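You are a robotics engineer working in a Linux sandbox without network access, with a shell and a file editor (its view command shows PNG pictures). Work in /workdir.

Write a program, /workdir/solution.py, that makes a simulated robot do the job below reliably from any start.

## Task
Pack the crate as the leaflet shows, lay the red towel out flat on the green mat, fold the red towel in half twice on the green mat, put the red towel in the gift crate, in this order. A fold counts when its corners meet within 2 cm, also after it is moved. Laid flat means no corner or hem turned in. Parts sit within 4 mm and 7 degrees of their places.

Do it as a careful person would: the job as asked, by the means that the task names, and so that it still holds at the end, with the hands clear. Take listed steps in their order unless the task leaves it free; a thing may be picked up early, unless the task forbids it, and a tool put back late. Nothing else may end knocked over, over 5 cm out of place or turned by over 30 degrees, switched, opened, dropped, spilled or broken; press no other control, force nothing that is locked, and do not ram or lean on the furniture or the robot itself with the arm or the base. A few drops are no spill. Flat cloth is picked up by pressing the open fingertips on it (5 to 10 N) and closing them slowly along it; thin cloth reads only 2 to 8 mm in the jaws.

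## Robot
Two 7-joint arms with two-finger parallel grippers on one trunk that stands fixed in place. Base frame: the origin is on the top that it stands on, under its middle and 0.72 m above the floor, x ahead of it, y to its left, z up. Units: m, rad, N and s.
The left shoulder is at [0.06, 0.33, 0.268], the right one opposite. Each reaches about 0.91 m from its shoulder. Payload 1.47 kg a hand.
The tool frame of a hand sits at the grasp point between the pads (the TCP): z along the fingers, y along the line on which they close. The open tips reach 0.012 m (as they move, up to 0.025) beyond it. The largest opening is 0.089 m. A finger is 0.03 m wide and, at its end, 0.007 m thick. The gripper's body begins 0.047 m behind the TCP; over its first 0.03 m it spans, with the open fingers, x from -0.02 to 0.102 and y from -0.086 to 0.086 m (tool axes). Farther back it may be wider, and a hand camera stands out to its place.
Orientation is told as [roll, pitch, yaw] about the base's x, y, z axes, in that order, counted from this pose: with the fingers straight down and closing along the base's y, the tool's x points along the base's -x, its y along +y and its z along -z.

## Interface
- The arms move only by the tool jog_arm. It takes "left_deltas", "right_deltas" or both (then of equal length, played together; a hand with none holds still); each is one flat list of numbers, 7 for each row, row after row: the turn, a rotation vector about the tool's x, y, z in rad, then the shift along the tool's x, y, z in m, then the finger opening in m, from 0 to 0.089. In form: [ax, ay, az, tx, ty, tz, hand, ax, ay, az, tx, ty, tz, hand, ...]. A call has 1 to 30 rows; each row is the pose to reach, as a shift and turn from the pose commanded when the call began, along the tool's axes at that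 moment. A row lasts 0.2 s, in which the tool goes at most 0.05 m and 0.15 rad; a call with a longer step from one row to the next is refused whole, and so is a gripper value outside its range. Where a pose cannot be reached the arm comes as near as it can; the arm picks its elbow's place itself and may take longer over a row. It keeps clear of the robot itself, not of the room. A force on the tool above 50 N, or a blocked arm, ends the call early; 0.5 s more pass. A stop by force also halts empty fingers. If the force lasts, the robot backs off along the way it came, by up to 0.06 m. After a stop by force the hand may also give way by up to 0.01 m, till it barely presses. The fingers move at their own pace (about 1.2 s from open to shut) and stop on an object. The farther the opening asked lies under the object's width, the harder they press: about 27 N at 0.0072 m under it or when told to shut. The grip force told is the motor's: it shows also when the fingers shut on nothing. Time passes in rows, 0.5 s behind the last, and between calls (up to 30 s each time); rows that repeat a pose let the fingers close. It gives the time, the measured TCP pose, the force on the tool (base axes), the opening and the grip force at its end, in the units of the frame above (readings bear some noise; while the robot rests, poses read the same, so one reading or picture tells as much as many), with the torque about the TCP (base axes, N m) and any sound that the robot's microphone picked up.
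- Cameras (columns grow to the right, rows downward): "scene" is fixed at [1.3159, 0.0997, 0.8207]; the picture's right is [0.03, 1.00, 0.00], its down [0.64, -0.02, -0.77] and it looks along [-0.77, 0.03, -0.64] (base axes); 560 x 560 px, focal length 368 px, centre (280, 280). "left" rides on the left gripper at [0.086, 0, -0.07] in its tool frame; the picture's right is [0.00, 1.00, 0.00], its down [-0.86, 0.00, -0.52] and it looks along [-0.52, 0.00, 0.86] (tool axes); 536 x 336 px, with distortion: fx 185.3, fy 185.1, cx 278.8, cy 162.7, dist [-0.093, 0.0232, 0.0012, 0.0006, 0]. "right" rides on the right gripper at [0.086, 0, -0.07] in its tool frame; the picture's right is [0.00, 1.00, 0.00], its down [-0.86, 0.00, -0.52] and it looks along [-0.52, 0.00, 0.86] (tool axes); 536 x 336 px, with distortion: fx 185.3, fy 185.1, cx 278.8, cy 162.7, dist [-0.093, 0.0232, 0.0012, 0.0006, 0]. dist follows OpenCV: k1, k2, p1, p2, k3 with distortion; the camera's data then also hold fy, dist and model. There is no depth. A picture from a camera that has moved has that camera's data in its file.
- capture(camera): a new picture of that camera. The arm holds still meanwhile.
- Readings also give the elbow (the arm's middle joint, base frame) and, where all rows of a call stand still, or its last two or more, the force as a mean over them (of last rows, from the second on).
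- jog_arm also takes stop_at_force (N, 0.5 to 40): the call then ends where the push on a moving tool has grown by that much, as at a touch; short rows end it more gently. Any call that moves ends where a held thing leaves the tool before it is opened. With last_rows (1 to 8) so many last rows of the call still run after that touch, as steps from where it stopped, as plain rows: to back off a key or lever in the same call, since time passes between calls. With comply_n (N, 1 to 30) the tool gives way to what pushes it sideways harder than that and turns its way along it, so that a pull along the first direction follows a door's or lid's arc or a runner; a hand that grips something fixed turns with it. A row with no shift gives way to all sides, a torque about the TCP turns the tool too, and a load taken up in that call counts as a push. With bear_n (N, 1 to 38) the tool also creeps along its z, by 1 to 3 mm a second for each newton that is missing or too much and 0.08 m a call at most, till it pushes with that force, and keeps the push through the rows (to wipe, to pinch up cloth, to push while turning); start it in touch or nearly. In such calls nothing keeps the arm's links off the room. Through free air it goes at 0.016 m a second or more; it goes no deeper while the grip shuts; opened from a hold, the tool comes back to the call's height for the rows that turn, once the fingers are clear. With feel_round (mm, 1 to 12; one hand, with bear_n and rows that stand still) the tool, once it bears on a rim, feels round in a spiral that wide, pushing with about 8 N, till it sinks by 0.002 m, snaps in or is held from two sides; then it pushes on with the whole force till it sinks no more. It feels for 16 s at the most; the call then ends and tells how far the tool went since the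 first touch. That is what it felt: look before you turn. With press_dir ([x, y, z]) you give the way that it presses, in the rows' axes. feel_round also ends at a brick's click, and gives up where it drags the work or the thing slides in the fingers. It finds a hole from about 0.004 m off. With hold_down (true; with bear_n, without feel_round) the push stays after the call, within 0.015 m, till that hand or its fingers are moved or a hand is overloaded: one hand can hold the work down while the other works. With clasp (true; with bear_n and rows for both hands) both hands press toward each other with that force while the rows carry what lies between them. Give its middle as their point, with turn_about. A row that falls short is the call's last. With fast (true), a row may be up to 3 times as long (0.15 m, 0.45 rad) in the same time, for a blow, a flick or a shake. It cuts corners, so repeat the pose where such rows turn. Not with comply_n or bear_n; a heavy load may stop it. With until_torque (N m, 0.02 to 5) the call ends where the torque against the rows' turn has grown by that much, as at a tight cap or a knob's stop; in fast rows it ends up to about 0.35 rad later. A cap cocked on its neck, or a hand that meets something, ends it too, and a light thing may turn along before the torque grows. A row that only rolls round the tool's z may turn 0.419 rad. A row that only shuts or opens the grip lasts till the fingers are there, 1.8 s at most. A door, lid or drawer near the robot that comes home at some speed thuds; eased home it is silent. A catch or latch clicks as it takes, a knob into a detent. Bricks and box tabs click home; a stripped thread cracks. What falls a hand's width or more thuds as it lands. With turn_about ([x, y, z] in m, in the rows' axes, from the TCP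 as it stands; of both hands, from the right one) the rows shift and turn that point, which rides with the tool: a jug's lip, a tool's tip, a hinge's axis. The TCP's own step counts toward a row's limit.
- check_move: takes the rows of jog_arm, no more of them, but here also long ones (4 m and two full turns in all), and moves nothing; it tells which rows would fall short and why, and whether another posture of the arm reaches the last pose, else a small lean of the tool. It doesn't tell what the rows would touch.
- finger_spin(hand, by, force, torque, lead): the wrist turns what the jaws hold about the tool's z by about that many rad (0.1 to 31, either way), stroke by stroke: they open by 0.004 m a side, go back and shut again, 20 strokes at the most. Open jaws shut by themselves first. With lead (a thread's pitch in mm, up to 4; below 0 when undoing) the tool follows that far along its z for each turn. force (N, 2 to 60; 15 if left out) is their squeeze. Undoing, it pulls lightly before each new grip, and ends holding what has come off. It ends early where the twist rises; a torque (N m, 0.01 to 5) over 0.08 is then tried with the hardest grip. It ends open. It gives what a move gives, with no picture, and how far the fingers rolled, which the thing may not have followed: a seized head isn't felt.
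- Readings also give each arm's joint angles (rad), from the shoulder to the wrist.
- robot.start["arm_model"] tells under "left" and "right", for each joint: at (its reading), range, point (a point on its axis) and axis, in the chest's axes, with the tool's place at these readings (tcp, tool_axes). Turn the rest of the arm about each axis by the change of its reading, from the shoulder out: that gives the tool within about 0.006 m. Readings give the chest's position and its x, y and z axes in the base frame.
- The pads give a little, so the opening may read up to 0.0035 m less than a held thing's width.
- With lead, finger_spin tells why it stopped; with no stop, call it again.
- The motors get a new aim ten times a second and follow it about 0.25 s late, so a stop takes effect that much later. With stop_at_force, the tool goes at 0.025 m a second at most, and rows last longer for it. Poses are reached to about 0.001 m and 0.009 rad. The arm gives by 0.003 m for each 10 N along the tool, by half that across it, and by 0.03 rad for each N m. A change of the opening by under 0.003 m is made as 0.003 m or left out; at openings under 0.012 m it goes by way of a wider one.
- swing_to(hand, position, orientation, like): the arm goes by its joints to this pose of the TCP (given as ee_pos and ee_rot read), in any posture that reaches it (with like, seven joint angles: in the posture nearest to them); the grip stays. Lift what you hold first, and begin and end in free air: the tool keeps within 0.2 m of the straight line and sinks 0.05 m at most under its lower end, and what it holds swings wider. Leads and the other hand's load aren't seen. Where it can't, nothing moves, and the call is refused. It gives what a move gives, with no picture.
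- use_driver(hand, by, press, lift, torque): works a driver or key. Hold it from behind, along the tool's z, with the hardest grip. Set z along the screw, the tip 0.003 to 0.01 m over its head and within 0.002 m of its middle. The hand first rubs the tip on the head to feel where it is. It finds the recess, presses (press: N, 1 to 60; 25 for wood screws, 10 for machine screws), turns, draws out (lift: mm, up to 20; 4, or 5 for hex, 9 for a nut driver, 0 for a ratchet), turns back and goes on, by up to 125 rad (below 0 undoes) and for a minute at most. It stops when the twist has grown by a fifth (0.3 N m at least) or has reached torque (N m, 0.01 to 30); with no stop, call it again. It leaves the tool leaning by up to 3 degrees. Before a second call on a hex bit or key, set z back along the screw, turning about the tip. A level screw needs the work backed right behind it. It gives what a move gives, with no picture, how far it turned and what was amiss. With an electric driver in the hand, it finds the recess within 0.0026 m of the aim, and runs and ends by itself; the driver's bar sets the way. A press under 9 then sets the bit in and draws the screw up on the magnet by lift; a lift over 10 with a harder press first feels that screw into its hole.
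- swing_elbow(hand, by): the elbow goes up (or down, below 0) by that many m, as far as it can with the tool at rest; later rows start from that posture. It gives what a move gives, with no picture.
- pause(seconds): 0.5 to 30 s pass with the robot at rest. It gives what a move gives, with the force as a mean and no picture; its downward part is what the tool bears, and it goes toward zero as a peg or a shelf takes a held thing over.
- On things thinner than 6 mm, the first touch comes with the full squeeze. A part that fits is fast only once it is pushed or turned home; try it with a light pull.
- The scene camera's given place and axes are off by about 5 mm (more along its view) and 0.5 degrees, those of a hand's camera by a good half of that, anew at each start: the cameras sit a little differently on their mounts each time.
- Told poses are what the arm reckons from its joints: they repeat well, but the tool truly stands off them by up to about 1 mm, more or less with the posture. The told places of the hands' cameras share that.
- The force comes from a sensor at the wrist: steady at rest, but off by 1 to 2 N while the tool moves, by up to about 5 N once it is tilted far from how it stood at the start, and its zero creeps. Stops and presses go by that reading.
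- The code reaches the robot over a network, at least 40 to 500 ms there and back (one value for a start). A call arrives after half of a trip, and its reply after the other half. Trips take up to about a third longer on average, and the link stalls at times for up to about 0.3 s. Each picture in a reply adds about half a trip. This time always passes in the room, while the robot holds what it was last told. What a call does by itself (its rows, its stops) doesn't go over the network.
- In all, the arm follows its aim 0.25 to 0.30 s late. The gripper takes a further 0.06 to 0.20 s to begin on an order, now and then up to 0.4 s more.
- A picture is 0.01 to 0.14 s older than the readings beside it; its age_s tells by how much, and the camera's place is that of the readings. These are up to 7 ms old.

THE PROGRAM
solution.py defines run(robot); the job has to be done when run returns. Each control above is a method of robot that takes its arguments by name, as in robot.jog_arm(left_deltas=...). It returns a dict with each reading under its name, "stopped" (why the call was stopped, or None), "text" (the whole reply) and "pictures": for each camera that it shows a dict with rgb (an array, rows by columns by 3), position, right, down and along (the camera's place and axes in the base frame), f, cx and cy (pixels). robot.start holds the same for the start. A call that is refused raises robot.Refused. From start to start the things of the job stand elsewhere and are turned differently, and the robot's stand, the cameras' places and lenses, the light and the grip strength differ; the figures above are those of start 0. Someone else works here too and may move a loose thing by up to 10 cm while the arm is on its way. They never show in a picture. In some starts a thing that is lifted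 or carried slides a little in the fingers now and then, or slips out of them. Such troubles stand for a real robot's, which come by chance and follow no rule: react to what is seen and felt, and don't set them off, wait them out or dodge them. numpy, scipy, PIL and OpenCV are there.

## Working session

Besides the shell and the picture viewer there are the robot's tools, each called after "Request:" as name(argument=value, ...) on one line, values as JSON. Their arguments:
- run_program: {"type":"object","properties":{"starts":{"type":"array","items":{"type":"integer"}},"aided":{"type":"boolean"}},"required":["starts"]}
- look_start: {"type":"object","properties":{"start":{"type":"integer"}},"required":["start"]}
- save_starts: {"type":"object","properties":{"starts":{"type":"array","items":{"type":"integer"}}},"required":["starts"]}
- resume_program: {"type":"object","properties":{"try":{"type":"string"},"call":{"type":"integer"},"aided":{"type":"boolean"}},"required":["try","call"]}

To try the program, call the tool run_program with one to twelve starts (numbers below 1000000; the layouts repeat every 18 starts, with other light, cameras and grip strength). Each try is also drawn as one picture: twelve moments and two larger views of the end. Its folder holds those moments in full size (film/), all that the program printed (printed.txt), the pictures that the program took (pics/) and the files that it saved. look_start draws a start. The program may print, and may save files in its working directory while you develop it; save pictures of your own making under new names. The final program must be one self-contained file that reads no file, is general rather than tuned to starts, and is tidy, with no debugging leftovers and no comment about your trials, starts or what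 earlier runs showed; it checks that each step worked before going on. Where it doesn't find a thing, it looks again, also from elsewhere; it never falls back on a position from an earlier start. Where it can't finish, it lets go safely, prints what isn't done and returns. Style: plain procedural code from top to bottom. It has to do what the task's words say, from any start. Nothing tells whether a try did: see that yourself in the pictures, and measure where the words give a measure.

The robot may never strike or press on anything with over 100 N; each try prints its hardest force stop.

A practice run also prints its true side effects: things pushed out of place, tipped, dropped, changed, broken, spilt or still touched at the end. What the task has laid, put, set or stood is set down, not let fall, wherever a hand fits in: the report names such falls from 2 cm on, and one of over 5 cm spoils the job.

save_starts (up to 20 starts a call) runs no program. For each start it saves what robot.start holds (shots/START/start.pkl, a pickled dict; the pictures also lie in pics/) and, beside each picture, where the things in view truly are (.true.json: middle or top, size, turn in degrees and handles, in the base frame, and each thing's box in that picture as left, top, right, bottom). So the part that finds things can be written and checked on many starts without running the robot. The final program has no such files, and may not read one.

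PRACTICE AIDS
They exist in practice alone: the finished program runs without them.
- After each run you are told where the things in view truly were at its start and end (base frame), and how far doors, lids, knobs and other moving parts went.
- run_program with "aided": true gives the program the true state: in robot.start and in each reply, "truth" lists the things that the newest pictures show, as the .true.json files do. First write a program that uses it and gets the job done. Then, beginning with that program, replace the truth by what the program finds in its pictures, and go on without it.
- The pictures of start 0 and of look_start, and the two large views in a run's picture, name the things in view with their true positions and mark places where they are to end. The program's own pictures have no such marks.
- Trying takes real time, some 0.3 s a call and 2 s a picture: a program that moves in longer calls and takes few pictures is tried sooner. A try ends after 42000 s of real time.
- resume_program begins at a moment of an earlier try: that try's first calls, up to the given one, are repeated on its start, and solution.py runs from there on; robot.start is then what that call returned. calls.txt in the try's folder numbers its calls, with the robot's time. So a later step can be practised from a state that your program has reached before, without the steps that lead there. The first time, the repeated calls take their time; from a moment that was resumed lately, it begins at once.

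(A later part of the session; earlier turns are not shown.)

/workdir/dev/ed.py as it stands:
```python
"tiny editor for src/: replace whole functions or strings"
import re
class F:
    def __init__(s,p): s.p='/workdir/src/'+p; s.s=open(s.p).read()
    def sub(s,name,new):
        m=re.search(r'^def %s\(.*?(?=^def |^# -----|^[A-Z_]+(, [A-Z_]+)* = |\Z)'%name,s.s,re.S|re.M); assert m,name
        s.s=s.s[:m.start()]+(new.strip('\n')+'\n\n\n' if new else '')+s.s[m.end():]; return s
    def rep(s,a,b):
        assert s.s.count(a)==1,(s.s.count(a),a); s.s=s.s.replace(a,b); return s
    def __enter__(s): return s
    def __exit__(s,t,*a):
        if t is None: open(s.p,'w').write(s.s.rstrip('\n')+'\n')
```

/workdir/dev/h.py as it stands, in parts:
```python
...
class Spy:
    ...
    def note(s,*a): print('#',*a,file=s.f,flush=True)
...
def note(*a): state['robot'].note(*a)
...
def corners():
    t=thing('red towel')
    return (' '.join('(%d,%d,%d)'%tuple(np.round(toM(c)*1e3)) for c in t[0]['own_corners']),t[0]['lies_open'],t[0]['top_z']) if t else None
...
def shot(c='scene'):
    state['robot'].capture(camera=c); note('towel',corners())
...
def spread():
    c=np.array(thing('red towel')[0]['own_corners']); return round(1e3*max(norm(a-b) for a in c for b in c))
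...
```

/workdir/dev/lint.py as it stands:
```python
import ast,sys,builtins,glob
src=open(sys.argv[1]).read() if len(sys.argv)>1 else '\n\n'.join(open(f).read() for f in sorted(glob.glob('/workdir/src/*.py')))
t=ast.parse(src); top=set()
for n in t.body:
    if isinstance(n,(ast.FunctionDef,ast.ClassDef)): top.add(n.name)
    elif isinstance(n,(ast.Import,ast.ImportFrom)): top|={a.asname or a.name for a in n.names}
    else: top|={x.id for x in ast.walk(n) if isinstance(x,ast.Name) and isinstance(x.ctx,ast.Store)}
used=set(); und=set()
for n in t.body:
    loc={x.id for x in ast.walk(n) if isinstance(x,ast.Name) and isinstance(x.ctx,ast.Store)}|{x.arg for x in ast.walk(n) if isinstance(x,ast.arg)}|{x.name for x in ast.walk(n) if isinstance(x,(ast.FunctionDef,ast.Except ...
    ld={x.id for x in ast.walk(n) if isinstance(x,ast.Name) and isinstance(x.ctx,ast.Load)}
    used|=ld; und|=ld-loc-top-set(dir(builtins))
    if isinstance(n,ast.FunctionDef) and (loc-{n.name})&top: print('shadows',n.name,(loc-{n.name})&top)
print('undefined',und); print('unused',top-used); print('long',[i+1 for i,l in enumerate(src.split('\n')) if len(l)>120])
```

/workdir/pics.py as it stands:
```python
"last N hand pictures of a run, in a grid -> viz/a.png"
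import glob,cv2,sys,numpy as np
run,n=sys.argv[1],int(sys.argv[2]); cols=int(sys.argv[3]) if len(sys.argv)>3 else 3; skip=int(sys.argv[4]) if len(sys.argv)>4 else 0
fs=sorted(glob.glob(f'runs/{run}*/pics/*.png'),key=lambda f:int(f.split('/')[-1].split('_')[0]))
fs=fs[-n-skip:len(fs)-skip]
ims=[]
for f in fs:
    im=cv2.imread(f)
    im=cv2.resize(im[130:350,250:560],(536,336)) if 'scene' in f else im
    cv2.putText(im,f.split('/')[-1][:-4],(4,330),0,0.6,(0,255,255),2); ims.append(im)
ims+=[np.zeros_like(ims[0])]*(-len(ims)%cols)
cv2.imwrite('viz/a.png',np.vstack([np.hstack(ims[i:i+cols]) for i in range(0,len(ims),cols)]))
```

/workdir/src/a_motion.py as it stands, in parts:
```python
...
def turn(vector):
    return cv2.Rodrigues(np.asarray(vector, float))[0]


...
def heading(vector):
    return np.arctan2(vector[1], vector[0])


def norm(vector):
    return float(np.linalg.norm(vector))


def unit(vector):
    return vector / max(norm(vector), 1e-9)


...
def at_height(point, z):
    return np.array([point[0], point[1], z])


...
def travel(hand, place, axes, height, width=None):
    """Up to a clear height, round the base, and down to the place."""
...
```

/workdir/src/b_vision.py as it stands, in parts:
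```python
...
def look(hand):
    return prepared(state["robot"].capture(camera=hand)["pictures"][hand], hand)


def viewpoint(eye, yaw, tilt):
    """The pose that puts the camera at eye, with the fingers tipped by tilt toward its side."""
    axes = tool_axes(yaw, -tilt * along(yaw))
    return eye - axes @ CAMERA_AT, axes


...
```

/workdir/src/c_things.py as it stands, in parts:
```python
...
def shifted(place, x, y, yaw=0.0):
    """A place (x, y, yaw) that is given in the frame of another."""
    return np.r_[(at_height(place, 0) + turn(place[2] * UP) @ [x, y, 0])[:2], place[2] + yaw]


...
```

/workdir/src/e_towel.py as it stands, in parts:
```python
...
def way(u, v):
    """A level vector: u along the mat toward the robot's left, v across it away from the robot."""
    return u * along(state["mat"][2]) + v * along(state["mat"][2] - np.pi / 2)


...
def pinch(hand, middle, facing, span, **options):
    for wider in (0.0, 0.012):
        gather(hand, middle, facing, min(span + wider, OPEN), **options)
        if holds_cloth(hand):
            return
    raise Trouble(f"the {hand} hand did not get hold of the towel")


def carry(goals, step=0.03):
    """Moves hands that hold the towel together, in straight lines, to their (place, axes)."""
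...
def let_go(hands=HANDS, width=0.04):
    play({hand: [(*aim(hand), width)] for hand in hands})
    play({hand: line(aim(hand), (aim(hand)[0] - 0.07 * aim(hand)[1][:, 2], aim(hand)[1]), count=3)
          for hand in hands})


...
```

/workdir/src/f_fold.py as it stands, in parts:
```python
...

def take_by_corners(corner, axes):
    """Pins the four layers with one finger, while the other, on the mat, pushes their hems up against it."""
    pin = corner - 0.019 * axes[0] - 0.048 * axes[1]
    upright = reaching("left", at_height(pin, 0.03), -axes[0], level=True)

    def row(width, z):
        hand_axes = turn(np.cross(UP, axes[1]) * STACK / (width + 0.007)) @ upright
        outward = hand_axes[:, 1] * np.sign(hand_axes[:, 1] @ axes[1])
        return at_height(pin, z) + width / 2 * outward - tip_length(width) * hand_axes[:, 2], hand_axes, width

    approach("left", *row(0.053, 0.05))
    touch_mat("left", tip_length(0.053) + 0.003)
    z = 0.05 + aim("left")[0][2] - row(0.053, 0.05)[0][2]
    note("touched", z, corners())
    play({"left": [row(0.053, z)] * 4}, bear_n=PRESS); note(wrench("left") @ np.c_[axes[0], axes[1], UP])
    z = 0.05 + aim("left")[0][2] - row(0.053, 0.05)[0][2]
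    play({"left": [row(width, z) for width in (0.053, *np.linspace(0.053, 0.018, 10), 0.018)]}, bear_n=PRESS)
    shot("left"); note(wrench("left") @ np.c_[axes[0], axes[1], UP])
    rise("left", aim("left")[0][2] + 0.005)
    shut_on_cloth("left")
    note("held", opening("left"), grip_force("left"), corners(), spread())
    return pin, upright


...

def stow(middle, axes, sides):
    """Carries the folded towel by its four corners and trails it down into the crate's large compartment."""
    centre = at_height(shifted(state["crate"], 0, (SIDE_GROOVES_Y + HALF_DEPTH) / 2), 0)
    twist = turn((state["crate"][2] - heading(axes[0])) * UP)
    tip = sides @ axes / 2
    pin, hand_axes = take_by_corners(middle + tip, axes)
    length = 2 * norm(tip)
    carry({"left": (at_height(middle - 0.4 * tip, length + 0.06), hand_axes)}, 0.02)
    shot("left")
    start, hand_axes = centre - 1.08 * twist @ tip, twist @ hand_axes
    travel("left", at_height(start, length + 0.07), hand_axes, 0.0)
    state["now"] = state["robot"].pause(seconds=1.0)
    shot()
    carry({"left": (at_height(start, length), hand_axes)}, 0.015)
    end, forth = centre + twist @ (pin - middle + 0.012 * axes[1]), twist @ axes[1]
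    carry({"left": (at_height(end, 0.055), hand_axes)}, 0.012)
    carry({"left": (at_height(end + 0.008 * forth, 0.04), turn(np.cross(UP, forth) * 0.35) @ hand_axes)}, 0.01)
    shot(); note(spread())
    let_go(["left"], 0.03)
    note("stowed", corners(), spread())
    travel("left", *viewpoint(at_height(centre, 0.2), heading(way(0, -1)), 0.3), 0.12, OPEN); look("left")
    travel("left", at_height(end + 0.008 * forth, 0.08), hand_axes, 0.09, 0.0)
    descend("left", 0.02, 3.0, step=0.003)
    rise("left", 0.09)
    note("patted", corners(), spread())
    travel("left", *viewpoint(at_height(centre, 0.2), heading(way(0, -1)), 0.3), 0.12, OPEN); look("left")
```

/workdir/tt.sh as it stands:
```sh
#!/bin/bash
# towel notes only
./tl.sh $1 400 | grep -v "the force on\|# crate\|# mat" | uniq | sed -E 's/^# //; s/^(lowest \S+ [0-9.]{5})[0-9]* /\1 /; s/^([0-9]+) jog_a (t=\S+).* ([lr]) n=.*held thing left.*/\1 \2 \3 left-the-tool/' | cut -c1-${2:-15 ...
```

View /workdir/viz/a.png

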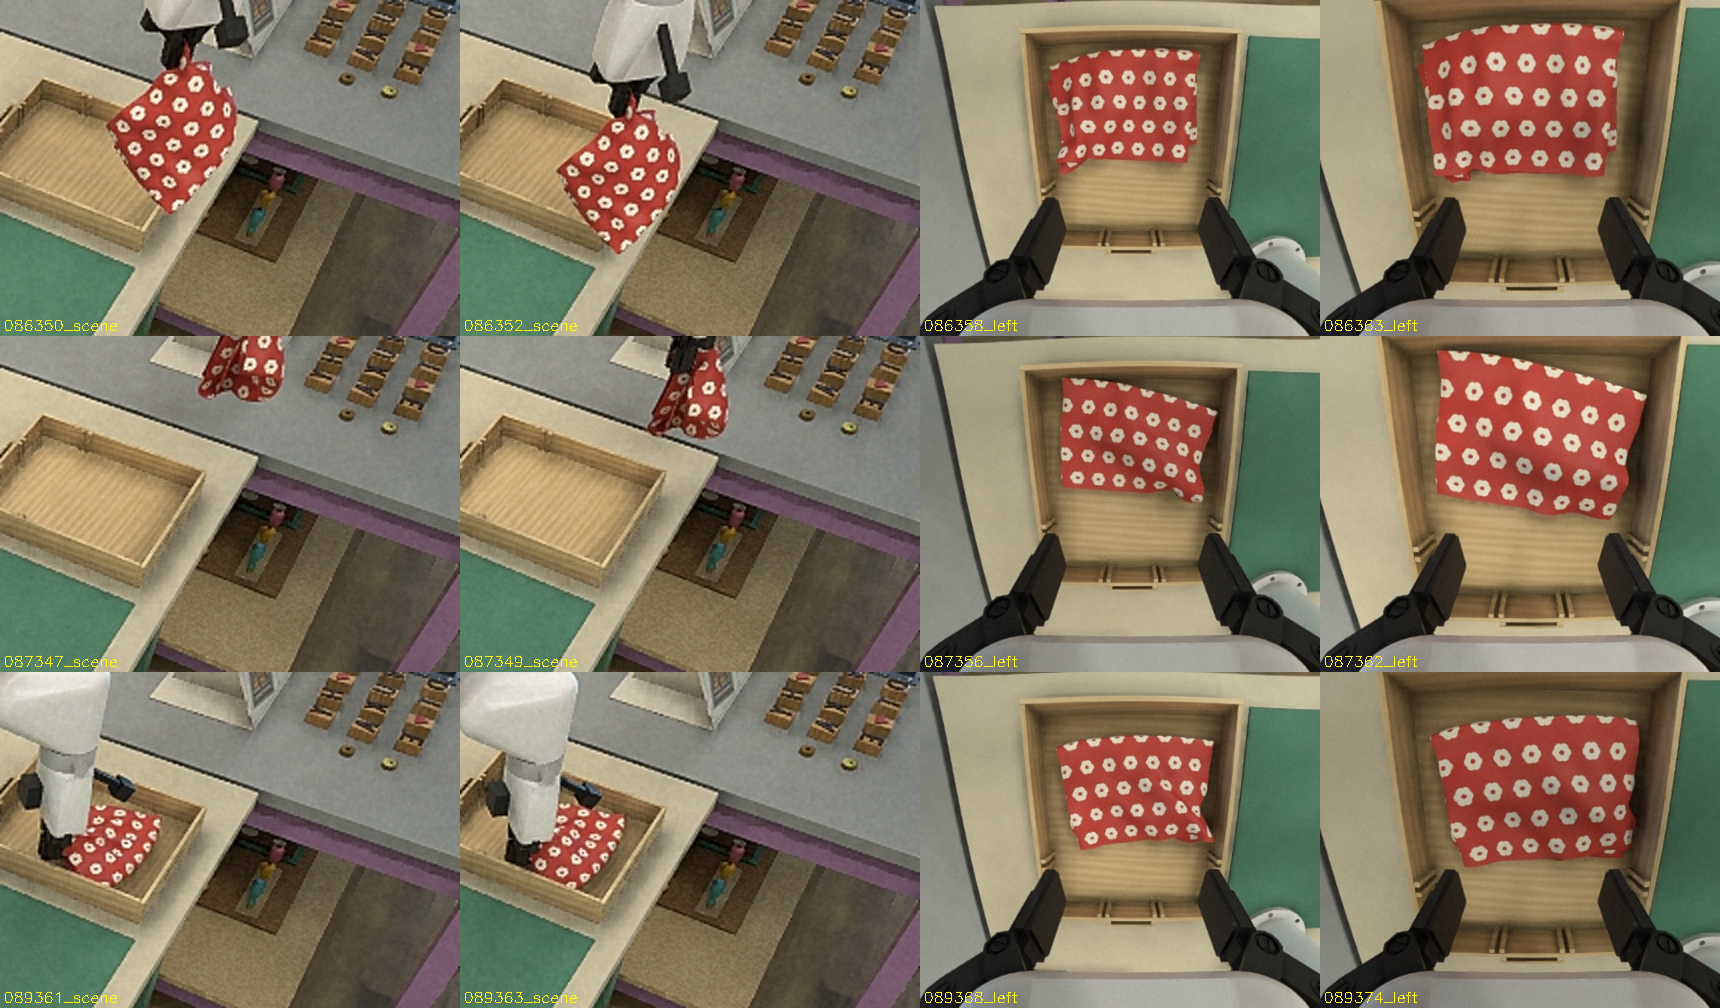

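```bash
cd /workdir && for r in 088 090; do echo == $r; cat runs/${r}_start13/solution.py | cut -c1-170 | head -50; grep '^#' runs/${r}_start13/log.txt | cut -c1-160 | tail -9; ls runs/${r}_start13/pics | grep png | tail -7 | tr '\n' ' '; done; python pics.py 090 6
```

```text
== 088
import sys; sys.path.insert(0,'/workdir')
from dev.h import *
@guarded
def run(robot):
    r=resumed(robot); h='right'
    make_room('right',M(-0.01,-0.12)); park('left')
    p=M(-0.016,-0.113)
    approach(h,at_height(p,0.06),reaching(h,at_height(p,0.03),V),0.0)
    for f,t in ((4,1.0),(4,10.0),(15,5.0)):
        descend(h,0.02,3.0,step=0.003); a=aim(h)
        play({h:[a]*5},bear_n=f,hold_down=True); state['now']=r.pause(seconds=t); shot(); note(force(h))
        rise(h,0.06); r.pause(seconds=0.5); shot()
    travel(h,*viewpoint(M(0.03,-0.17,0.09),heading(V-U),0.0),0.06,OPEN); shot(h)
# [-0.4 -1.5  3.8]
# towel ('(-8,153,2) (-11,153,1) (-11,-121,1) (-7,-120,11)', 0.51, 0.016)
# towel ('(-8,153,2) (-11,153,1) (-11,-121,1) (-7,-122,2)', 0.5, 0.016)
# [ 0.1 -1.3  3.6]
# towel ('(-8,153,2) (-11,153,1) (-11,-122,1) (-7,-120,11)', 0.5, 0.016)
# towel ('(-8,153,2) (-11,153,1) (-11,-121,0) (-6,-120,1)', 0.5, 0.016)
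# [-1.2 -6.4 16. ]
# towel ('(-8,153,2) (-11,153,1) (-11,-122,1) (-7,-120,11)', 0.5, 0.016)
# towel ('(-8,153,2) (-11,153,1) (-11,-122,1) (-7,-120,11)', 0.5, 0.016)
297_scene.png 300_scene.png 304_scene.png 307_scene.png 311_scene.png 314_scene.png 317_right.png == 090
import sys; sys.path.insert(0,'/workdir')
from dev.h import *
@guarded
def run(robot):
    r=resumed(robot); f=M(-0.105,0.016),np.array([U,V]),np.array([0.1979,0.2755])
    f=fold_again(*f); middle,axes,sides=f
    c=middle+sides[0]/2*axes[0]-sides[1]/2*axes[1]
    travel('left',at_height(c+0.04*axes[0]+0.015*axes[1],0.045),tool_axes(heading(-axes[0]),-0.45*axes[0]),0.12,OPEN); shot('left')
    stow(*f)
# towel ('(-83,131,6) (-86,140,6) (-82,137,4) (-81,126,1)', 0.25, 0.028)
# held 0.0112 25.4 ('(-83,131,6) (-86,140,6) (-82,137,4) (-81,126,1)', 0.25, 0.03) 16
# towel ('(-90,88,93) (-71,121,2) (-67,112,1) (-70,100,93)', 0.13, 0.233)
# 98
# towel ('(342,-33,90) (409,105,3) (372,116,3) (308,-21,97)', 0.16, 0.231)
# 187
# towel ('(325,32,21) (415,132,3) (375,149,2) (310,32,3)', 0.19, 0.057)
# 145
# stowed ('(322,30,21) (414,133,3) (376,146,3) (309,30,3)', 0.21, 0.054) 147
332_left.png 335_left.png 339_left.png 344_left.png 350_scene.png 355_scene.png 360_left.png 
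```

View /workdir/viz/a.png

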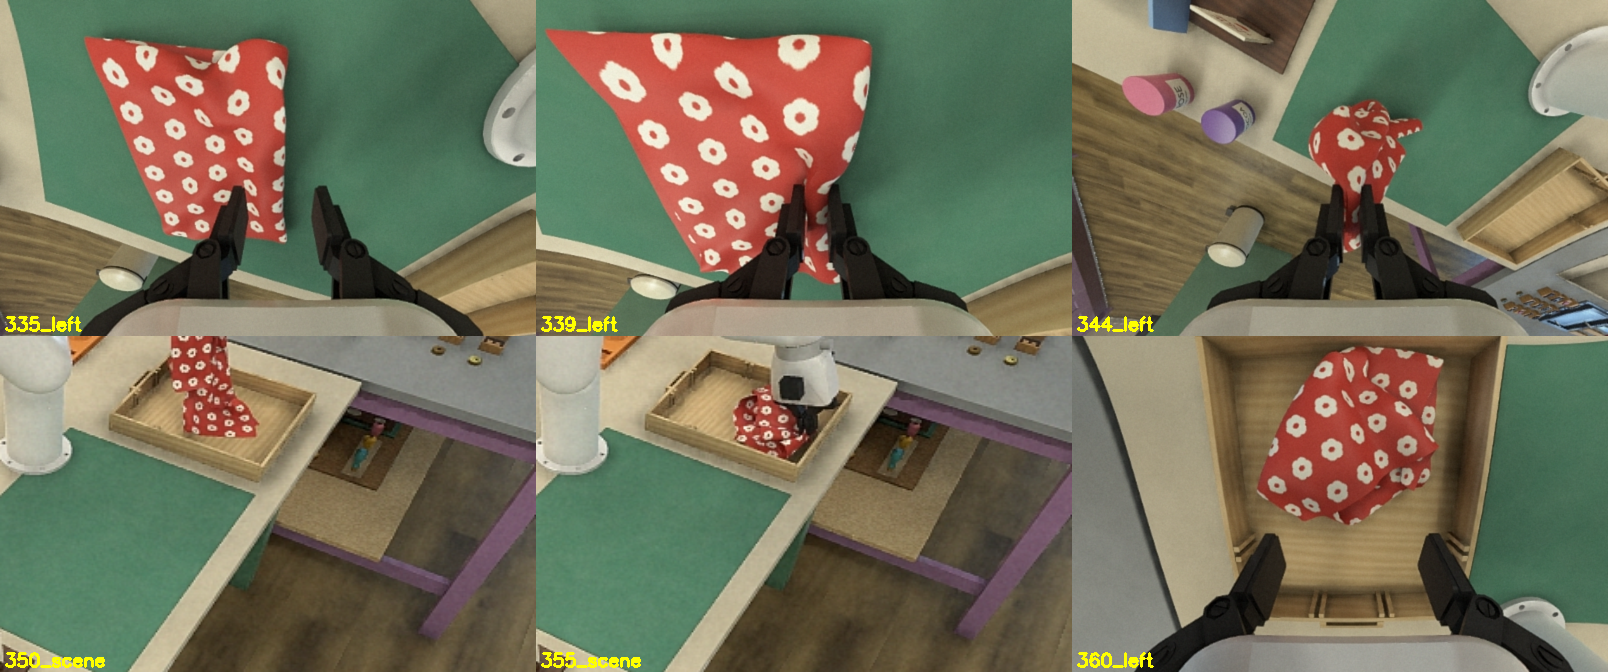

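```bash
cd /workdir && mkdir -p bak/091 && cp src/*.py bak/091/ && cd dev && python - <<'E'
from ed import F
import re
p='/workdir/src/f_fold.py'
s=open(p).read()
s=s[:s.index('def take_by_corners')]+'''def stow(middle, axes, sides):
    """Carries the folded towel by the middles of its long hems and trails it down into the large compartment."""
    centre = at_height(shifted(state["crate"], 0, (SIDE_GROOVES_Y + HALF_DEPTH) / 2), 0)
    twist = turn((state["crate"][2] - heading(axes[0])) * UP)
    tip, inward = (sides[1] * axes[1] - sides[0] * axes[0]) / 2, unit(axes[0] - axes[1])
    pinch("left", middle + tip + 0.028 * inward, inward, OPEN)
    note("held", corners(), spread())
    hand_axes, length = aim("left")[1], 2 * norm(tip)
    carry({"left": (at_height(middle - 0.4 * tip, length + 0.06), hand_axes)}, 0.02)
    shot("left")
    start = centre - 1.0 * twist @ tip
    travel("left", at_height(start, length + 0.07), twist @ hand_axes, 0.0)
    state["now"] = state["robot"].pause(seconds=1.0)
    shot()
    carry({"left": (at_height(start, length), twist @ hand_axes)}, 0.015)
    shot()
    end = centre + twist @ (tip + 0.028 * inward)
    carry({"left": ((at_height(start, length) + at_height(end, 0.04)) / 2, twist @ hand_axes)}, 0.012)
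    shot()
    carry({"left": (at_height(end, 0.04), twist @ hand_axes)}, 0.012)
    let_go(["left"], 0.03)
    note("stowed", corners(), spread())
    travel("left", *viewpoint(at_height(centre, 0.2), heading(way(0, -1)), 0.3), 0.12, OPEN); look("left")
'''
open(p,'w').write(s)
E
cd .. && python dev/lint.py; grep -n "def let_go" -A14 src/e_towel.py; grep -n "def shot" -A10 dev/h.py; grep -n "def spread" -A6 dev/h.py
```

```text
undefined {'spread', 'mm', 'note', 'thing', 'shot', 'corners'}
unused {'board_yaws', 'fold_once', 'take_board', 'measure_crate', 'put_board', 'spot_crate', 'lay_out', 'measure_boards', 'put_tin', 'fold_again', 'survey', 'spot_tin', 'stow', 'take_tin'}
long [815, 883, 1310]
267:def let_go(hands=HANDS, width=0.04):
268-    play({hand: [(*aim(hand), width)] for hand in hands})
269-    play({hand: line(aim(hand), (aim(hand)[0] - 0.07 * aim(hand)[1][:, 2], aim(hand)[1]), count=3)
270-          for hand in hands})
271-
272-
273-def back_off(hand):
274-    """Takes a hand that leans toward its own base outward, to where it can stand upright."""
275-    place, axes = aim(hand)
276-    out = at_height(place - shoulder(hand), 0)
277-    if norm(out) < 0.26:
278-        move(hand, at_height(shoulder(hand) + 0.26 * unit(out), max(place[2], 0.12)))
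279-
280-
281-def put_down():
45:def shot(c='scene'):
46-    state['robot'].capture(camera=c); note('towel',corners())
47-def bare(robot):
48-    r=init(robot); state['mat']=np.array([0.29,0.368,rad(135)]); state['hanging']=M(-0.15,0.02)
49-    P=look_round({'right':[40]}); park('right'); P+=look_round({'left':[15]}); balance_colours(P); return r
50-def guarded(f):
51-    def run(robot):
52-        try: f(robot)
53-        except Exception as e:
54-            import traceback; note('FAILED',repr(e),[(x.name,x.lineno) for x in traceback.extract_tb(e.__traceback__)][1:5])
55-    return run
66:def spread():
67-    c=np.array(thing('red towel')[0]['own_corners']); return round(1e3*max(norm(a-b) for a in c for b in c))
68-def sweep(hand,middle,axes,span,end=0.0,shift=np.zeros(3),press=7):
69-    tips=lambda w,z: at_height(middle+(span-w)/2*shift,z)-ext(w)*axes[:,2]
70-    travel(hand,tips(span,0.03),axes,0.12,span); descend(hand,0.015,3,step=0.0015)
71-    z=(aim(hand)[0]+ext(span)*axes[:,2])[2]
72-    ws=np.r_[[span]*3,np.linspace(span,end,int((span-end)/0.005)+1)[1:],[end]*2]
```

Request:
resume_program(try="079_start13", call=245, aided=true)

```text
start 13: the program ran to its end; ended at 591 s after 65 calls; force stops 0; side effects: none; picture: runs/092_start13/film.png
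truly, at the start (base frame, m): long divider middle [0.544, 0.056, 0.031], turned -135.0 degrees; short divider middle [0.47, 0.067, 0.031], turned -135.0 degrees; short divider middle [0.428, 0.11, 0.031], turned -135.0 degrees; greeting board middle [0.527, 0.166, 0.049], turned 135.0 degrees; tea tin middle [0.661, 0.059, 0.035], turned -73.0 degrees; candle tin middle [0.694, 0.203, 0.031], turned -126.0 degrees; cocoa tin middle [0.61, 0.27, 0.033], turned -108.0 degrees; red towel middle [0.269, 0.386, 0.025], its own corners [[0.279, 0.375, 0.004], [0.181, 0.463, 0.009], [0.311, 0.311, 0.047], [0.346, 0.314, 0.004]], 20% lying open; green mat top [0.29, 0.368, 0.003], turned 135.0 degrees; gift crate leaflet middle [0.409, -0.148, 0.133], turned 136.0 degrees
truly, at the end (base frame, m): long divider middle [0.544, 0.056, 0.031], turned -135.0 degrees; short divider middle [0.47, 0.067, 0.031], turned -135.0 degrees; short divider middle [0.428, 0.11, 0.031], turned -135.0 degrees; greeting board middle [0.527, 0.166, 0.049], turned 135.0 degrees; tea tin middle [0.661, 0.059, 0.035], turned -73.0 degrees; candle tin middle [0.694, 0.203, 0.031], turned -126.0 degrees; cocoa tin middle [0.61, 0.27, 0.033], turned -108.0 degrees; red towel middle [0.061, 0.696, 0.016], its own corners [[0.06, 0.595, 0.009], [0.067, 0.585, 0.008], [0.075, 0.586, 0.008], [0.12, 0.721, 0.006]], 23% lying open; green mat top [0.29, 0.368, 0.003], turned 135.0 degrees; gift crate top [0.064, 0.686, 0.005], turned 135.0 degrees; gift crate middle [0.032, 0.654, 0.021], turned 135.0 degrees; gift crate leaflet middle [0.409, -0.148, 0.133], turned 136.0 degrees
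```

```bash
cd /workdir && grep '^#' runs/092_start13/log.txt | cut -c1-330; python pics.py 092 6
```

```text
# drawn ('(-12,151,3) (-11,153,1) (-12,-121,1) (-16,-117,14)', 0.52, 0.017)
# hem (-6,16,0) (-7,16,0)
# gathered left (-19,16,0) 0.0027 27.8
# tent ('(4,127,3) (5,127,1) (3,-99,1) (-2,-95,12)', 0.46, 0.059)
# gathered right (-198,16,0) 0.0024 6.3
# hangs ('(-129,176,42) (-122,183,41) (-126,175,41) (-109,158,48)', 0.11, 0.183)
# map ('(-88,140,6) (-81,148,5) (-81,142,3) (-78,132,1)', 0.26, 0.027)
# folded (-82,28,0) [-0.0037  0.0035] 0.993 16
# gathered left (-167,-7,0) 0.0044 27.7
# held ('(-107,124,5) (-100,133,4) (-95,132,3) (-85,127,1)', 0.21, 0.065) 23
# towel ('(-49,78,181) (-54,74,165) (-52,73,151) (-32,43,144)', 0.11, 0.32)
# towel ('(270,109,184) (281,101,174) (283,107,160) (286,147,151)', 0.11, 0.33)
# towel ('(270,110,114) (281,103,105) (283,109,90) (285,148,81)', 0.11, 0.261)
# towel ('(301,64,30) (292,62,16) (284,60,18) (293,136,3)', 0.15, 0.161)
# stowed ('(323,-2,6) (311,-4,5) (306,2,5) (370,129,3)', 0.23, 0.045) 146
```

View /workdir/viz/a.png

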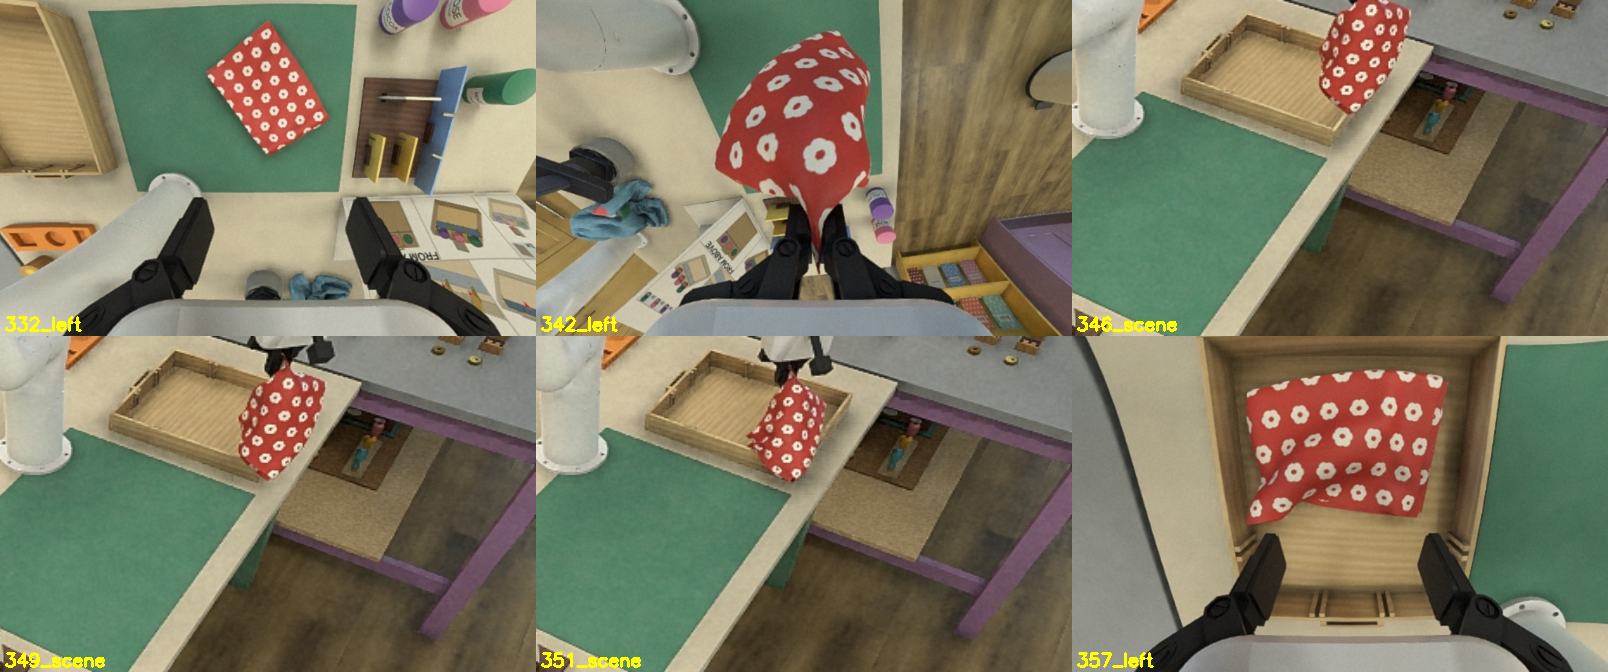

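```bash
cd /workdir && ./tt.sh 079 170 | head -70; sed -n 281,590p src/e_towel.py
```

```text
map ((170,11,5) (-129,-225,20) (-204,7,1) (173,120,1),0.78,0.034)
spread (12,-47,0) [0.3829 0.2344] 0.934 [0.0025 0.0054 0.0074 0.0049]
pair (-201,10,2) (174,119,2) 1.0 0.18
hem (-201,10,2) (174,119,2) True
gathered left (161,100,2) 0.0024 27.9
gathered right (-181,1,2) 0.0 22.1
gathered right (-181,1,2) 0.0024 28.5
taut 0.367 ((156,105,90) (-207,-12,102) (-206,-24,329) (161,122,329),0.09,0.353)
laid ((184,156,1) (-214,161,1) (-211,-74,10) (186,-66,4),0.86,0.03)
map ((184,156,1) (-214,161,1) (-212,-61,5) (185,-62,6),0.88,0.02)
spread (-16,42,0) [0.3922 0.2391] 1.002 [0.004 0.002 0.013 0.005]
smoothed left (171,-105,0) ((184,156,1) (-214,161,1) (-211,-59,4) (185,-66,7),0.88,0.02)
smoothed right (-206,-113,0) ((184,156,1) (-214,161,1) (-209,-110,12) (180,-113,11),0.99,0.015)
map ((184,156,1) (-214,161,1) (-209,-110,12) (180,-113,11),0.99,0.015)
spread (-16,25,0) [0.3897 0.2736] 1.0 [0.0013 0.0022 0.0057 0.0069]
FLAT ((184,156,1) (-214,161,1) (-209,-110,12) (180,-113,11),0.99,0.015)
gathered left (-15,137,0) 0.0024 28.2
gathered right (-17,-87,0) 0.0024 28.0
hangs ((-4,141,31) (-11,150,30) (3,-113,34) (44,-117,42),0.09,0.233)
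map ((-8,153,2) (-11,153,1) (-11,-120,1) (-8,-120,14),0.51,0.017)
folded (-105,16,0) [0.0004 0.0005] 1.0 [0.0011 0.0032 0.0042 0.0021] 274
98 t=467.8 l left-the-tool
gathered left (-50,12,0) 0.0196 0.1
104 t=482.3 l left-the-tool
gathered left (-32,12,0) 0.0024 27.8
gathered right (-193,13,0) 0.002 22.8
hangs ((-45,-52,43) (-26,-52,40) (-25,-70,38) (-45,-98,50),0.12,0.188)
FAILED Trouble(a hand would come too near its own base) [(run,7),(fold_again,1530),(drape,1490),(carry,1110)]
def put_down():
    """Lays whatever the hands still hold of the towel on the mat, and takes the right arm out of the way."""
    lifted = [hand for hand in HANDS if holds_cloth(hand) and aim(hand)[0][2] > 0.09]
    if len(lifted) == 2:
        middle = (aim("left")[0] + aim("right")[0]) / 2
        for place in (on_mat(-0.03, 0.04, max(middle[2], 0.4)), on_mat(-0.05, -0.02, 0.06)):
            shift = place - (aim("left")[0] + aim("right")[0]) / 2
            play({hand: line(aim(hand), (aim(hand)[0] + shift, aim(hand)[1])) for hand in HANDS})
    for hand in HANDS[::-1]:
        if lifted != [hand] and state["asked"][hand] < 0.03:
            let_go([hand])
    if lifted != ["right"]:
        clear_away("right")
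    if lifted != ["left"]:
        back_off("left")
    if len(lifted) == 1:
        drag_out(lifted[0])
    if lifted == ["right"]:
        clear_away("right")


def drag_out(hand):
    """Trails the towel down along the mat with one hand, so that its lowest corner comes to lie free."""
    start, end = ((-0.14, 0.04), (0.15, 0.07)) if hand == "left" else ((-0.05, 0.1), (-0.1, -0.15))
    facing = way(0, 1) if hand == "left" else way(1, 0)
    park(HANDS[hand == "left"])
    rise(hand, 0.48)
    for place in (on_mat(*start, 0.48), on_mat(*start, 0.33), on_mat(*end, 0.05)):
        travel(hand, place, reaching(hand, place, facing), 0.0)
    let_go([hand], 0.06)


# ---------------------------------------------------------------- laying it flat

ROUNDS = 3
HANGING_END = 0.44   # the height at which the right hand takes the end of the hanging towel


def pointing(hand):
    """The way that a hand points when it holds the towel in the air."""
    return heading(state["hanging"] - shoulder(hand)) - (1.0 if hand == "left" else 0.0)


def level_hand(hand, lean=1.4):
    return tool_axes(pointing(hand) + np.pi, lean * along(pointing(hand)))


def hanging_tips(picture, top):
    """The towel's points that seem to hang farthest from top, taken to lie in the upright plane under it."""
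    eye = camera(picture)[0]
    across = np.cross(UP, unit(at_height(top - eye, 0)))
    plane = (top + np.arange(-0.2, 0.2, MAP_CELL)[:, None] * across
             - np.arange(0, 0.65, MAP_CELL)[:, None, None] * UP)
    cloth = cloth_on(picture, plane)
    if cloth.sum() < 200 or plane[cloth][:, 2].max() < eye[2] - 0.05:
        return []
    apart = np.linalg.norm(plane - top, axis=-1) * cloth
    tips = (apart == ndimage.maximum_filter(apart, 11)) & (apart > apart.max() - 0.05)
    return list(plane[tips][np.argsort(-apart[tips])])


def matched_point(pictures, seen):
    """Moves a point along the last picture's line of sight to where all show the same pattern round it."""
    eye = camera(pictures[-1])[0]
    offsets = grid((0, 0), 0.04, MAP_CELL).reshape(-1, 3)
    patch = seen + offsets[:, :1] * np.cross(UP, unit(seen - eye)) + offsets[:, 1:2] * UP
    scales = np.arange(0.45, 1.55, 0.01)
    patches = eye + scales[:, None, None] * (patch - eye)
    reds = [sample(cv2.GaussianBlur(coloured(picture, "red") * 1.0, (0, 0), 2.5), project(picture, patches))
            for picture in pictures]
    weights = np.exp(-(offsets ** 2).sum(1) / (2 * 0.016 ** 2))
    unlike = sum((red - reds[-1]) ** 2 @ weights for red in reds[:-1])
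    return eye + scales[np.argmin(unlike)] * (seen - eye)


def lowest_corner():
    """Lowers the hanging towel till its end is in front of the right hand, and finds that corner."""
    ahead, aside = along(pointing("right")), along(pointing("right") + np.pi / 2)
    view = at_height(state["hanging"], HANGING_END) - 0.17 * ahead
    travel("right", view, level_hand("right"), 0.0, OPEN)
    for _ in range(4):
        tips = hanging_tips(look("right"), pose("left")[0])
        down = min(tips[0][2] - HANGING_END if tips else 0.12, aim("left")[0][2] - HANGING_END - 0.2)
        if down < 0.025:
            break
        carry({"left": (aim("left")[0] - down * UP, aim("left")[1])}, step=0.015)
    top, pictures = pose("left")[0], []
    for side in (-0.05, 0.05, 0.0):
        move("right", view + side * aside)
        pictures.append(look("right"))
    tips = hanging_tips(pictures[-1], top)
    if not tips:
        raise Trouble("the towel does not hang from the hand")
    return max((matched_point(pictures, tip) for tip in tips), key=lambda tip: norm(tip - top))


def take_lowest():
    """Takes the lowest corner of the towel that the left hand holds up; gives the length between."""
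    for _ in range(3):
        state["now"] = state["robot"].pause(seconds=2.0)
        tip = lowest_corner()
        length = norm(pose("left")[0] - tip)
        note("lowest", mm(tip), length, corners())
        if length < 0.28:
            raise Trouble("the towel hangs in a bunch")
        grip = tip + 0.012 * UP
        lean = np.interp(grip[2], [0.33, 0.41, 0.5], [1.1, 1.4, 1.6])     # keeps the wrist above the leaflet
        before = grip - 0.09 * along(pointing("right"))
        move("right", before, level_hand("right", lean))
        move("right", grip, step=0.02)
        shut_on_cloth("right")
        if holds_cloth("right"):
            return length
        move("right", before, width=OPEN)
    raise Trouble("the hanging corner was missed")


def pinch_corner(hand, tip, inward):
    """Takes a corner by its two hems. The left camera looks away from its base, the right one at the cloth."""
    facing = inward * np.sign(inward @ (tip - shoulder(hand))) if hand == "left" else inward
    pinch(hand, tip + TIP_DEPTH * inward, facing, 0.075, above=0.07)


def times_tried(place):
    return sum(norm((place - tried)[:2]) < 0.015 for tried in state["tried"])


def take_free_corner(cells, cloth, picture):
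    """The left hand takes the point of the outline that is most like a corner lying alone on the mat."""
    pictures, middle = [picture, towel_map(0.12)[2]], cells[cloth].mean(0)

    def doubt(corner):
        tip, inward, misfit = corner
        return (height_at(tip + 0.012 * inward, pictures) + 0.07 * misfit - 0.1 * norm(tip - middle)
                + 0.01 * times_tried(tip))

    free = [corner for corner in right_angles(cells, cloth) if can_pinch("left", corner[0] + TIP_DEPTH * corner[1])]
    if not free:
        nearest = min(cells[cv2.erode(cloth.astype(np.uint8), disc(5)) > 0], key=lambda cell: norm(cell - on_mat(0, 0.05)))
        free = [(nearest, unit(middle - on_mat(0, 0.05)), 1.0)]
    tip, inward, _ = min(free, key=doubt)
    state["tried"].append(tip)
    pinch_corner("left", tip, inward)


def lay_down(right, direction, length, drop, last=0.0):
    """Trails the towel, which hangs down by drop, toward the robot, till right is only last away."""
    back = np.cross(direction, UP)
    for far, z, step in ((drop, drop + 0.1, 0.03), (drop, drop, 0.02), (last + 0.05, last + 0.065, 0.02),
                         (last, 0.038, 0.012)):
        hold_out(at_height(right + far * back, z), direction, length, step)
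    note("laid", corners())


def lay_by_diagonal(view):
    """Hangs the towel up by a corner, takes the lowest one too, and lays it down doubled between them.

    The right hand keeps its corner.
    """
    slant = way(0.64, 0.77)
    take_free_corner(*view)
    travel("left", at_height(state["hanging"], 0.87), level_hand("left", 1.55), 0.5)
    length = take_lowest()
    hold_out(on_mat(-0.28, -0.07, 0.38), slant, max(length - 0.07, 0.25), facings=(-slant, slant))
    lay_down(on_mat(-0.125, -0.22), slant, tighten() - 0.022, 0.22)
    let_go(["left"], 0.05)
    back_off("left")


def arms_clear(right, left):
    """Whether the right hand gets to its place without coming under the left arm."""
    arm = at_height(left - shoulder("left"), 0)
    out = at_height(right - shoulder("left"), 0)
    return norm(out - np.clip(out @ arm / (arm @ arm), 0, 1) * arm) > 0.15 and np.cross(out, arm)[2] > 0


def open_hem(cells, cloth, picture):
    """The ends, right and left, of the best long hem that no other layer covers, and the way across it."""
    flowers, corners_seen = flowers_on(cells, cloth, picture), right_angles(cells, cloth)
    ends = {hand: [end for end in corners_seen if can_pinch(hand, end[0] + TIP_DEPTH * end[1])
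                   and times_tried(end[0]) < 2] for hand in HANDS}
    if holds_cloth("right"):
        held = at_height(aim("right")[0], cells[0, 0, 2])
        ends["right"] = [end for end in ends["right"] if norm(end[0] - held) > 0.1] + [(held, way(0.3, 0.95), None)]
    best, least = None, 0.5
    for right, left in product(ends["right"], ends["left"]):
        length, hem = norm(left[0] - right[0]), unit(left[0] - right[0])
        if 0.29 < length < 0.41 and min(right[1] @ hem, -left[1] @ hem) > 0.3 and arms_clear(right[0], left[0]):
            across = np.cross(UP, hem) * np.sign(np.cross(hem, right[1] + left[1])[2])
            share = row_share(flowers, right[0], left[0], across)
            far = ((right[0] + left[0]) / 2 - on_mat(0, 0)) @ way(-0.5, 0.87)
            doubt = 0.7 * (1 - share) + left[2] + (right[2] or 0.13) + 1.5 * max(0, 0.375 - length) - 0.8 * far
            note("pair", mm(right[0]), mm(left[0]), round(share, 2), round(doubt, 2)) if share > 0.5 else 0
            if share > 0.65 and doubt < least:
                best, least = (right, left, across), doubt
    return best


def lay_by_hem(right, left, across):
    """Hangs the towel up by a long hem and lays it down, which leaves the other long hem flat and free.

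    Taken by such a flat hem, it is laid in its place on the mat; else askew, where both hands reach.
    """
    length, hem = norm(left[0] - right[0]), unit(left[0] - right[0])
    flat = length > TOWEL[0] - 0.016 and max(left[2], right[2] or 1.0) < 0.15 and abs(left[1] @ right[1]) < 0.4
    note("hem", mm(right[0]), mm(left[0]), flat)
    state["tried"] += [left[0]]
    if holds_cloth("right") and right[2]:
        let_go(["right"])
    for hand, (tip, inward, misfit), side in (("left", left, -1), ("right", right, 1)):
        if flat:
            pinch(hand, tip + 0.017 * side * hem + 0.014 * across, side * hem, 0.04)
        elif misfit:
            pinch_corner(hand, tip, inward)
    carry({hand: (at_height(aim(hand)[0], 0.2), aim(hand)[1]) for hand in HANDS})
    state["tried"] = []
    if flat:
        hold_out(on_mat(-0.19, -0.02, 0.36), way(0.93, 0.37), length - 0.048)
        length = tighten(0.005) - 0.001
        lay_down(on_mat(-0.008 - length / 2, -0.075), way(1, 0.03), length, 0.258)
    else:
        hold_out(on_mat(-0.2, -0.06, 0.43), way(0.75, 0.66), length - 0.05)
        lay_down(on_mat(-0.1, -0.215), way(0.93, 0.37), tighten() - 0.01, 0.255, 0.09)
    let_go(width=0.05)
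    back_off("left")
    stand_by("right")


def smooth_corner(hand, corner, inward, facing):
    """Strokes a corner's tip outward with the shut fingers and pats it down."""
    axes = reaching(hand, at_height(corner, 0.03), facing)
    lowest = 0.007 * abs(axes[2, 1]) + 0.015 * abs(axes[2, 0])

    def above(depth, gap):
        return at_height(corner + depth * inward, MAT_TOP + lowest + gap) - tip_length(0) * axes[:, 2]

    approach(hand, above(0.13, 0.06), axes, 0.0)
    move(hand, above(0.11, 0.005), step=0.015)
    move(hand, above(0.008, 0.004), step=0.01)
    descend(hand, above(0, -0.008)[2], 3.0, step=0.001)
    move(hand, aim(hand)[0] - 0.06 * axes[:, 2])
    note("smoothed", hand, mm(corner), corners())


def smooth_near_corners(cells, cloth):
    middle, axes, _ = frame_of(cells, cloth)
    far = np.percentile(cells[cloth] @ axes[1], 98.5) + 0.004
    for hand, side in (("left", 1), ("right", -1)):
        corner = middle + side * (TOWEL[0] / 2 - 0.008) * axes[0] + (far - TOWEL[1] - middle @ axes[1]) * axes[1]
        inward = unit(axes[1] - 0.3 * side * axes[0])
        while norm((corner - shoulder(hand))[:2]) < 0.09:
            corner = corner + 0.002 * inward
        smooth_corner(hand, corner, inward, axes[1])
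        back_off(hand)
    stand_by("right")


def corner_gaps(cells, cloth):
    """How much is missing from each corner of the towel's outline: near left, near right, far left, far right."""
    middle, axes, sides = frame_of(cells, cloth)
    gaps = []
    for signs in np.array([[1, -1], [-1, -1], [1, 1], [-1, 1]]):
        out = signs * ((cells[cloth] - middle) @ axes.T) - sides / 2
        out = out[(out > -0.06).all(1)]
        gaps.append((out.max(0).sum() - out.sum(1).max()) / 2 ** 0.5 if len(out) else 1.0)
    return np.array(gaps)


def spread_out(cells, cloth, short):
    """Whether the towel lies on the mat as a rectangle that lacks no more than short of its length and width."""
    middle, _, sides = frame_of(cells, cloth)
    full = cloth.sum() * MAP_CELL ** 2 / sides.prod()
    if full > 0.9: note("spread", mm(middle), sides, round(full, 3), corner_gaps(cells, cloth))
    extent = np.abs((cells[cloth] - on_mat(0, 0)) @ np.c_[way(1, 0), way(0, 1)]).max(0)
    return (sides > TOWEL - short).all() and full > 0.95 and (extent < np.array(MAT_SIZE) / 2 + 0.015).all()


def lay_out():
    """Goes on spreading the towel till it lies flat; gives its map."""
    smoothed, troubled = 0, False
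    for _ in range(ROUNDS):
        try:
            if troubled:
                put_down()
            troubled, held = False, holds_cloth("right")
            view = cells, cloth, _ = towel_map(0.03 if held else 0.0)
            if not held and spread_out(cells, cloth, np.array([0.02, 0.04])):
                if spread_out(cells, cloth, 0.018) and corner_gaps(cells, cloth).max() < 0.011:
                    return cells, cloth
                if smoothed < 2:
                    smoothed += 1
                    smooth_near_corners(cells, cloth)
                    continue
            smoothed, hem = 0, open_hem(*view)
            if hem:
                lay_by_hem(*hem)
            elif held:
                put_down()
            else:
                lay_by_diagonal(view)
        except Trouble as trouble:
            print("Once more:", trouble)
            note("TROUBLE", trouble, corners())
            troubled = True
    raise Trouble("the towel could not be laid flat")
```

```bash
cd /workdir && grep -hE "^# (map|laid|smoothed|FLAT).*, (0\.9[3-9]|1\.0), " runs/0[5-7]*/log.txt /dev/null | cut -c1-130 | awk '!s[$0]++' | tail -40; grep -n "def corners" -A5 dev/h.py
```

```text
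# smoothed right (-199,-102,0) ('(197,163,1) (-197,175,1) (-190,-98,1) (188,-103,17)', 1.0, 0.02)
# map ('(197,163,1) (-197,175,1) (-190,-98,1) (188,-103,17)', 1.0, 0.02)
# smoothed left (195,-110,0) ('(197,163,1) (-197,175,1) (-190,-98,1) (188,-103,17)', 1.0, 0.02)
# smoothed right (-200,-99,0) ('(197,163,1) (-197,175,1) (-190,-98,1) (188,-103,17)', 1.0, 0.02)
# smoothed right (-77,-218,0) ('(-212,-4,4) (113,202,18) (260,-21,4) (-56,-227,0)', 0.97, 0.021)
# map ('(178,164,1) (-220,156,1) (-204,-112,18) (177,-96,21)', 0.97, 0.024)
# map ('(190,146,1) (-205,164,1) (-203,-100,15) (162,-124,15)', 0.94, 0.022)
# smoothed left (163,-104,0) ('(190,146,1) (-205,164,1) (-203,-100,15) (162,-124,15)', 0.94, 0.022)
# smoothed right (-211,-99,0) ('(190,146,1) (-206,159,1) (-202,-108,11) (162,-124,15)', 0.95, 0.022)
# map ('(190,146,1) (-206,159,1) (-202,-108,11) (162,-124,15)', 0.95, 0.022)
# smoothed left (164,-104,0) ('(190,146,1) (-206,159,1) (-202,-108,11) (162,-124,14)', 0.95, 0.022)
# smoothed right (-210,-104,0) ('(190,146,1) (-206,159,1) (-202,-108,11) (162,-124,14)', 0.95, 0.022)
# map ('(190,146,1) (-206,159,1) (-202,-108,11) (162,-124,14)', 0.95, 0.022)
# smoothed right (-206,-113,0) ('(184,156,1) (-214,161,1) (-209,-110,12) (180,-113,11)', 0.99, 0.015)
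# map ('(184,156,1) (-214,161,1) (-209,-110,12) (180,-113,11)', 0.99, 0.015)
# FLAT ('(184,156,1) (-214,161,1) (-209,-110,12) (180,-113,11)', 0.99, 0.015)
39:def corners():
40-    t=thing('red towel')
41-    return (' '.join('(%d,%d,%d)'%tuple(np.round(toM(c)*1e3)) for c in t[0]['own_corners']),t[0]['lies_open'],t[0]['top_z']) if t else None
42-def packed(robot):
43-    r=init(robot); state.update(pickle.load(open('/workdir/dev/state0.pkl','rb')))
44-    state['mat']=np.array([0.29,0.368,rad(135)]); state['hanging']=M(-0.15,0.05); return r
```

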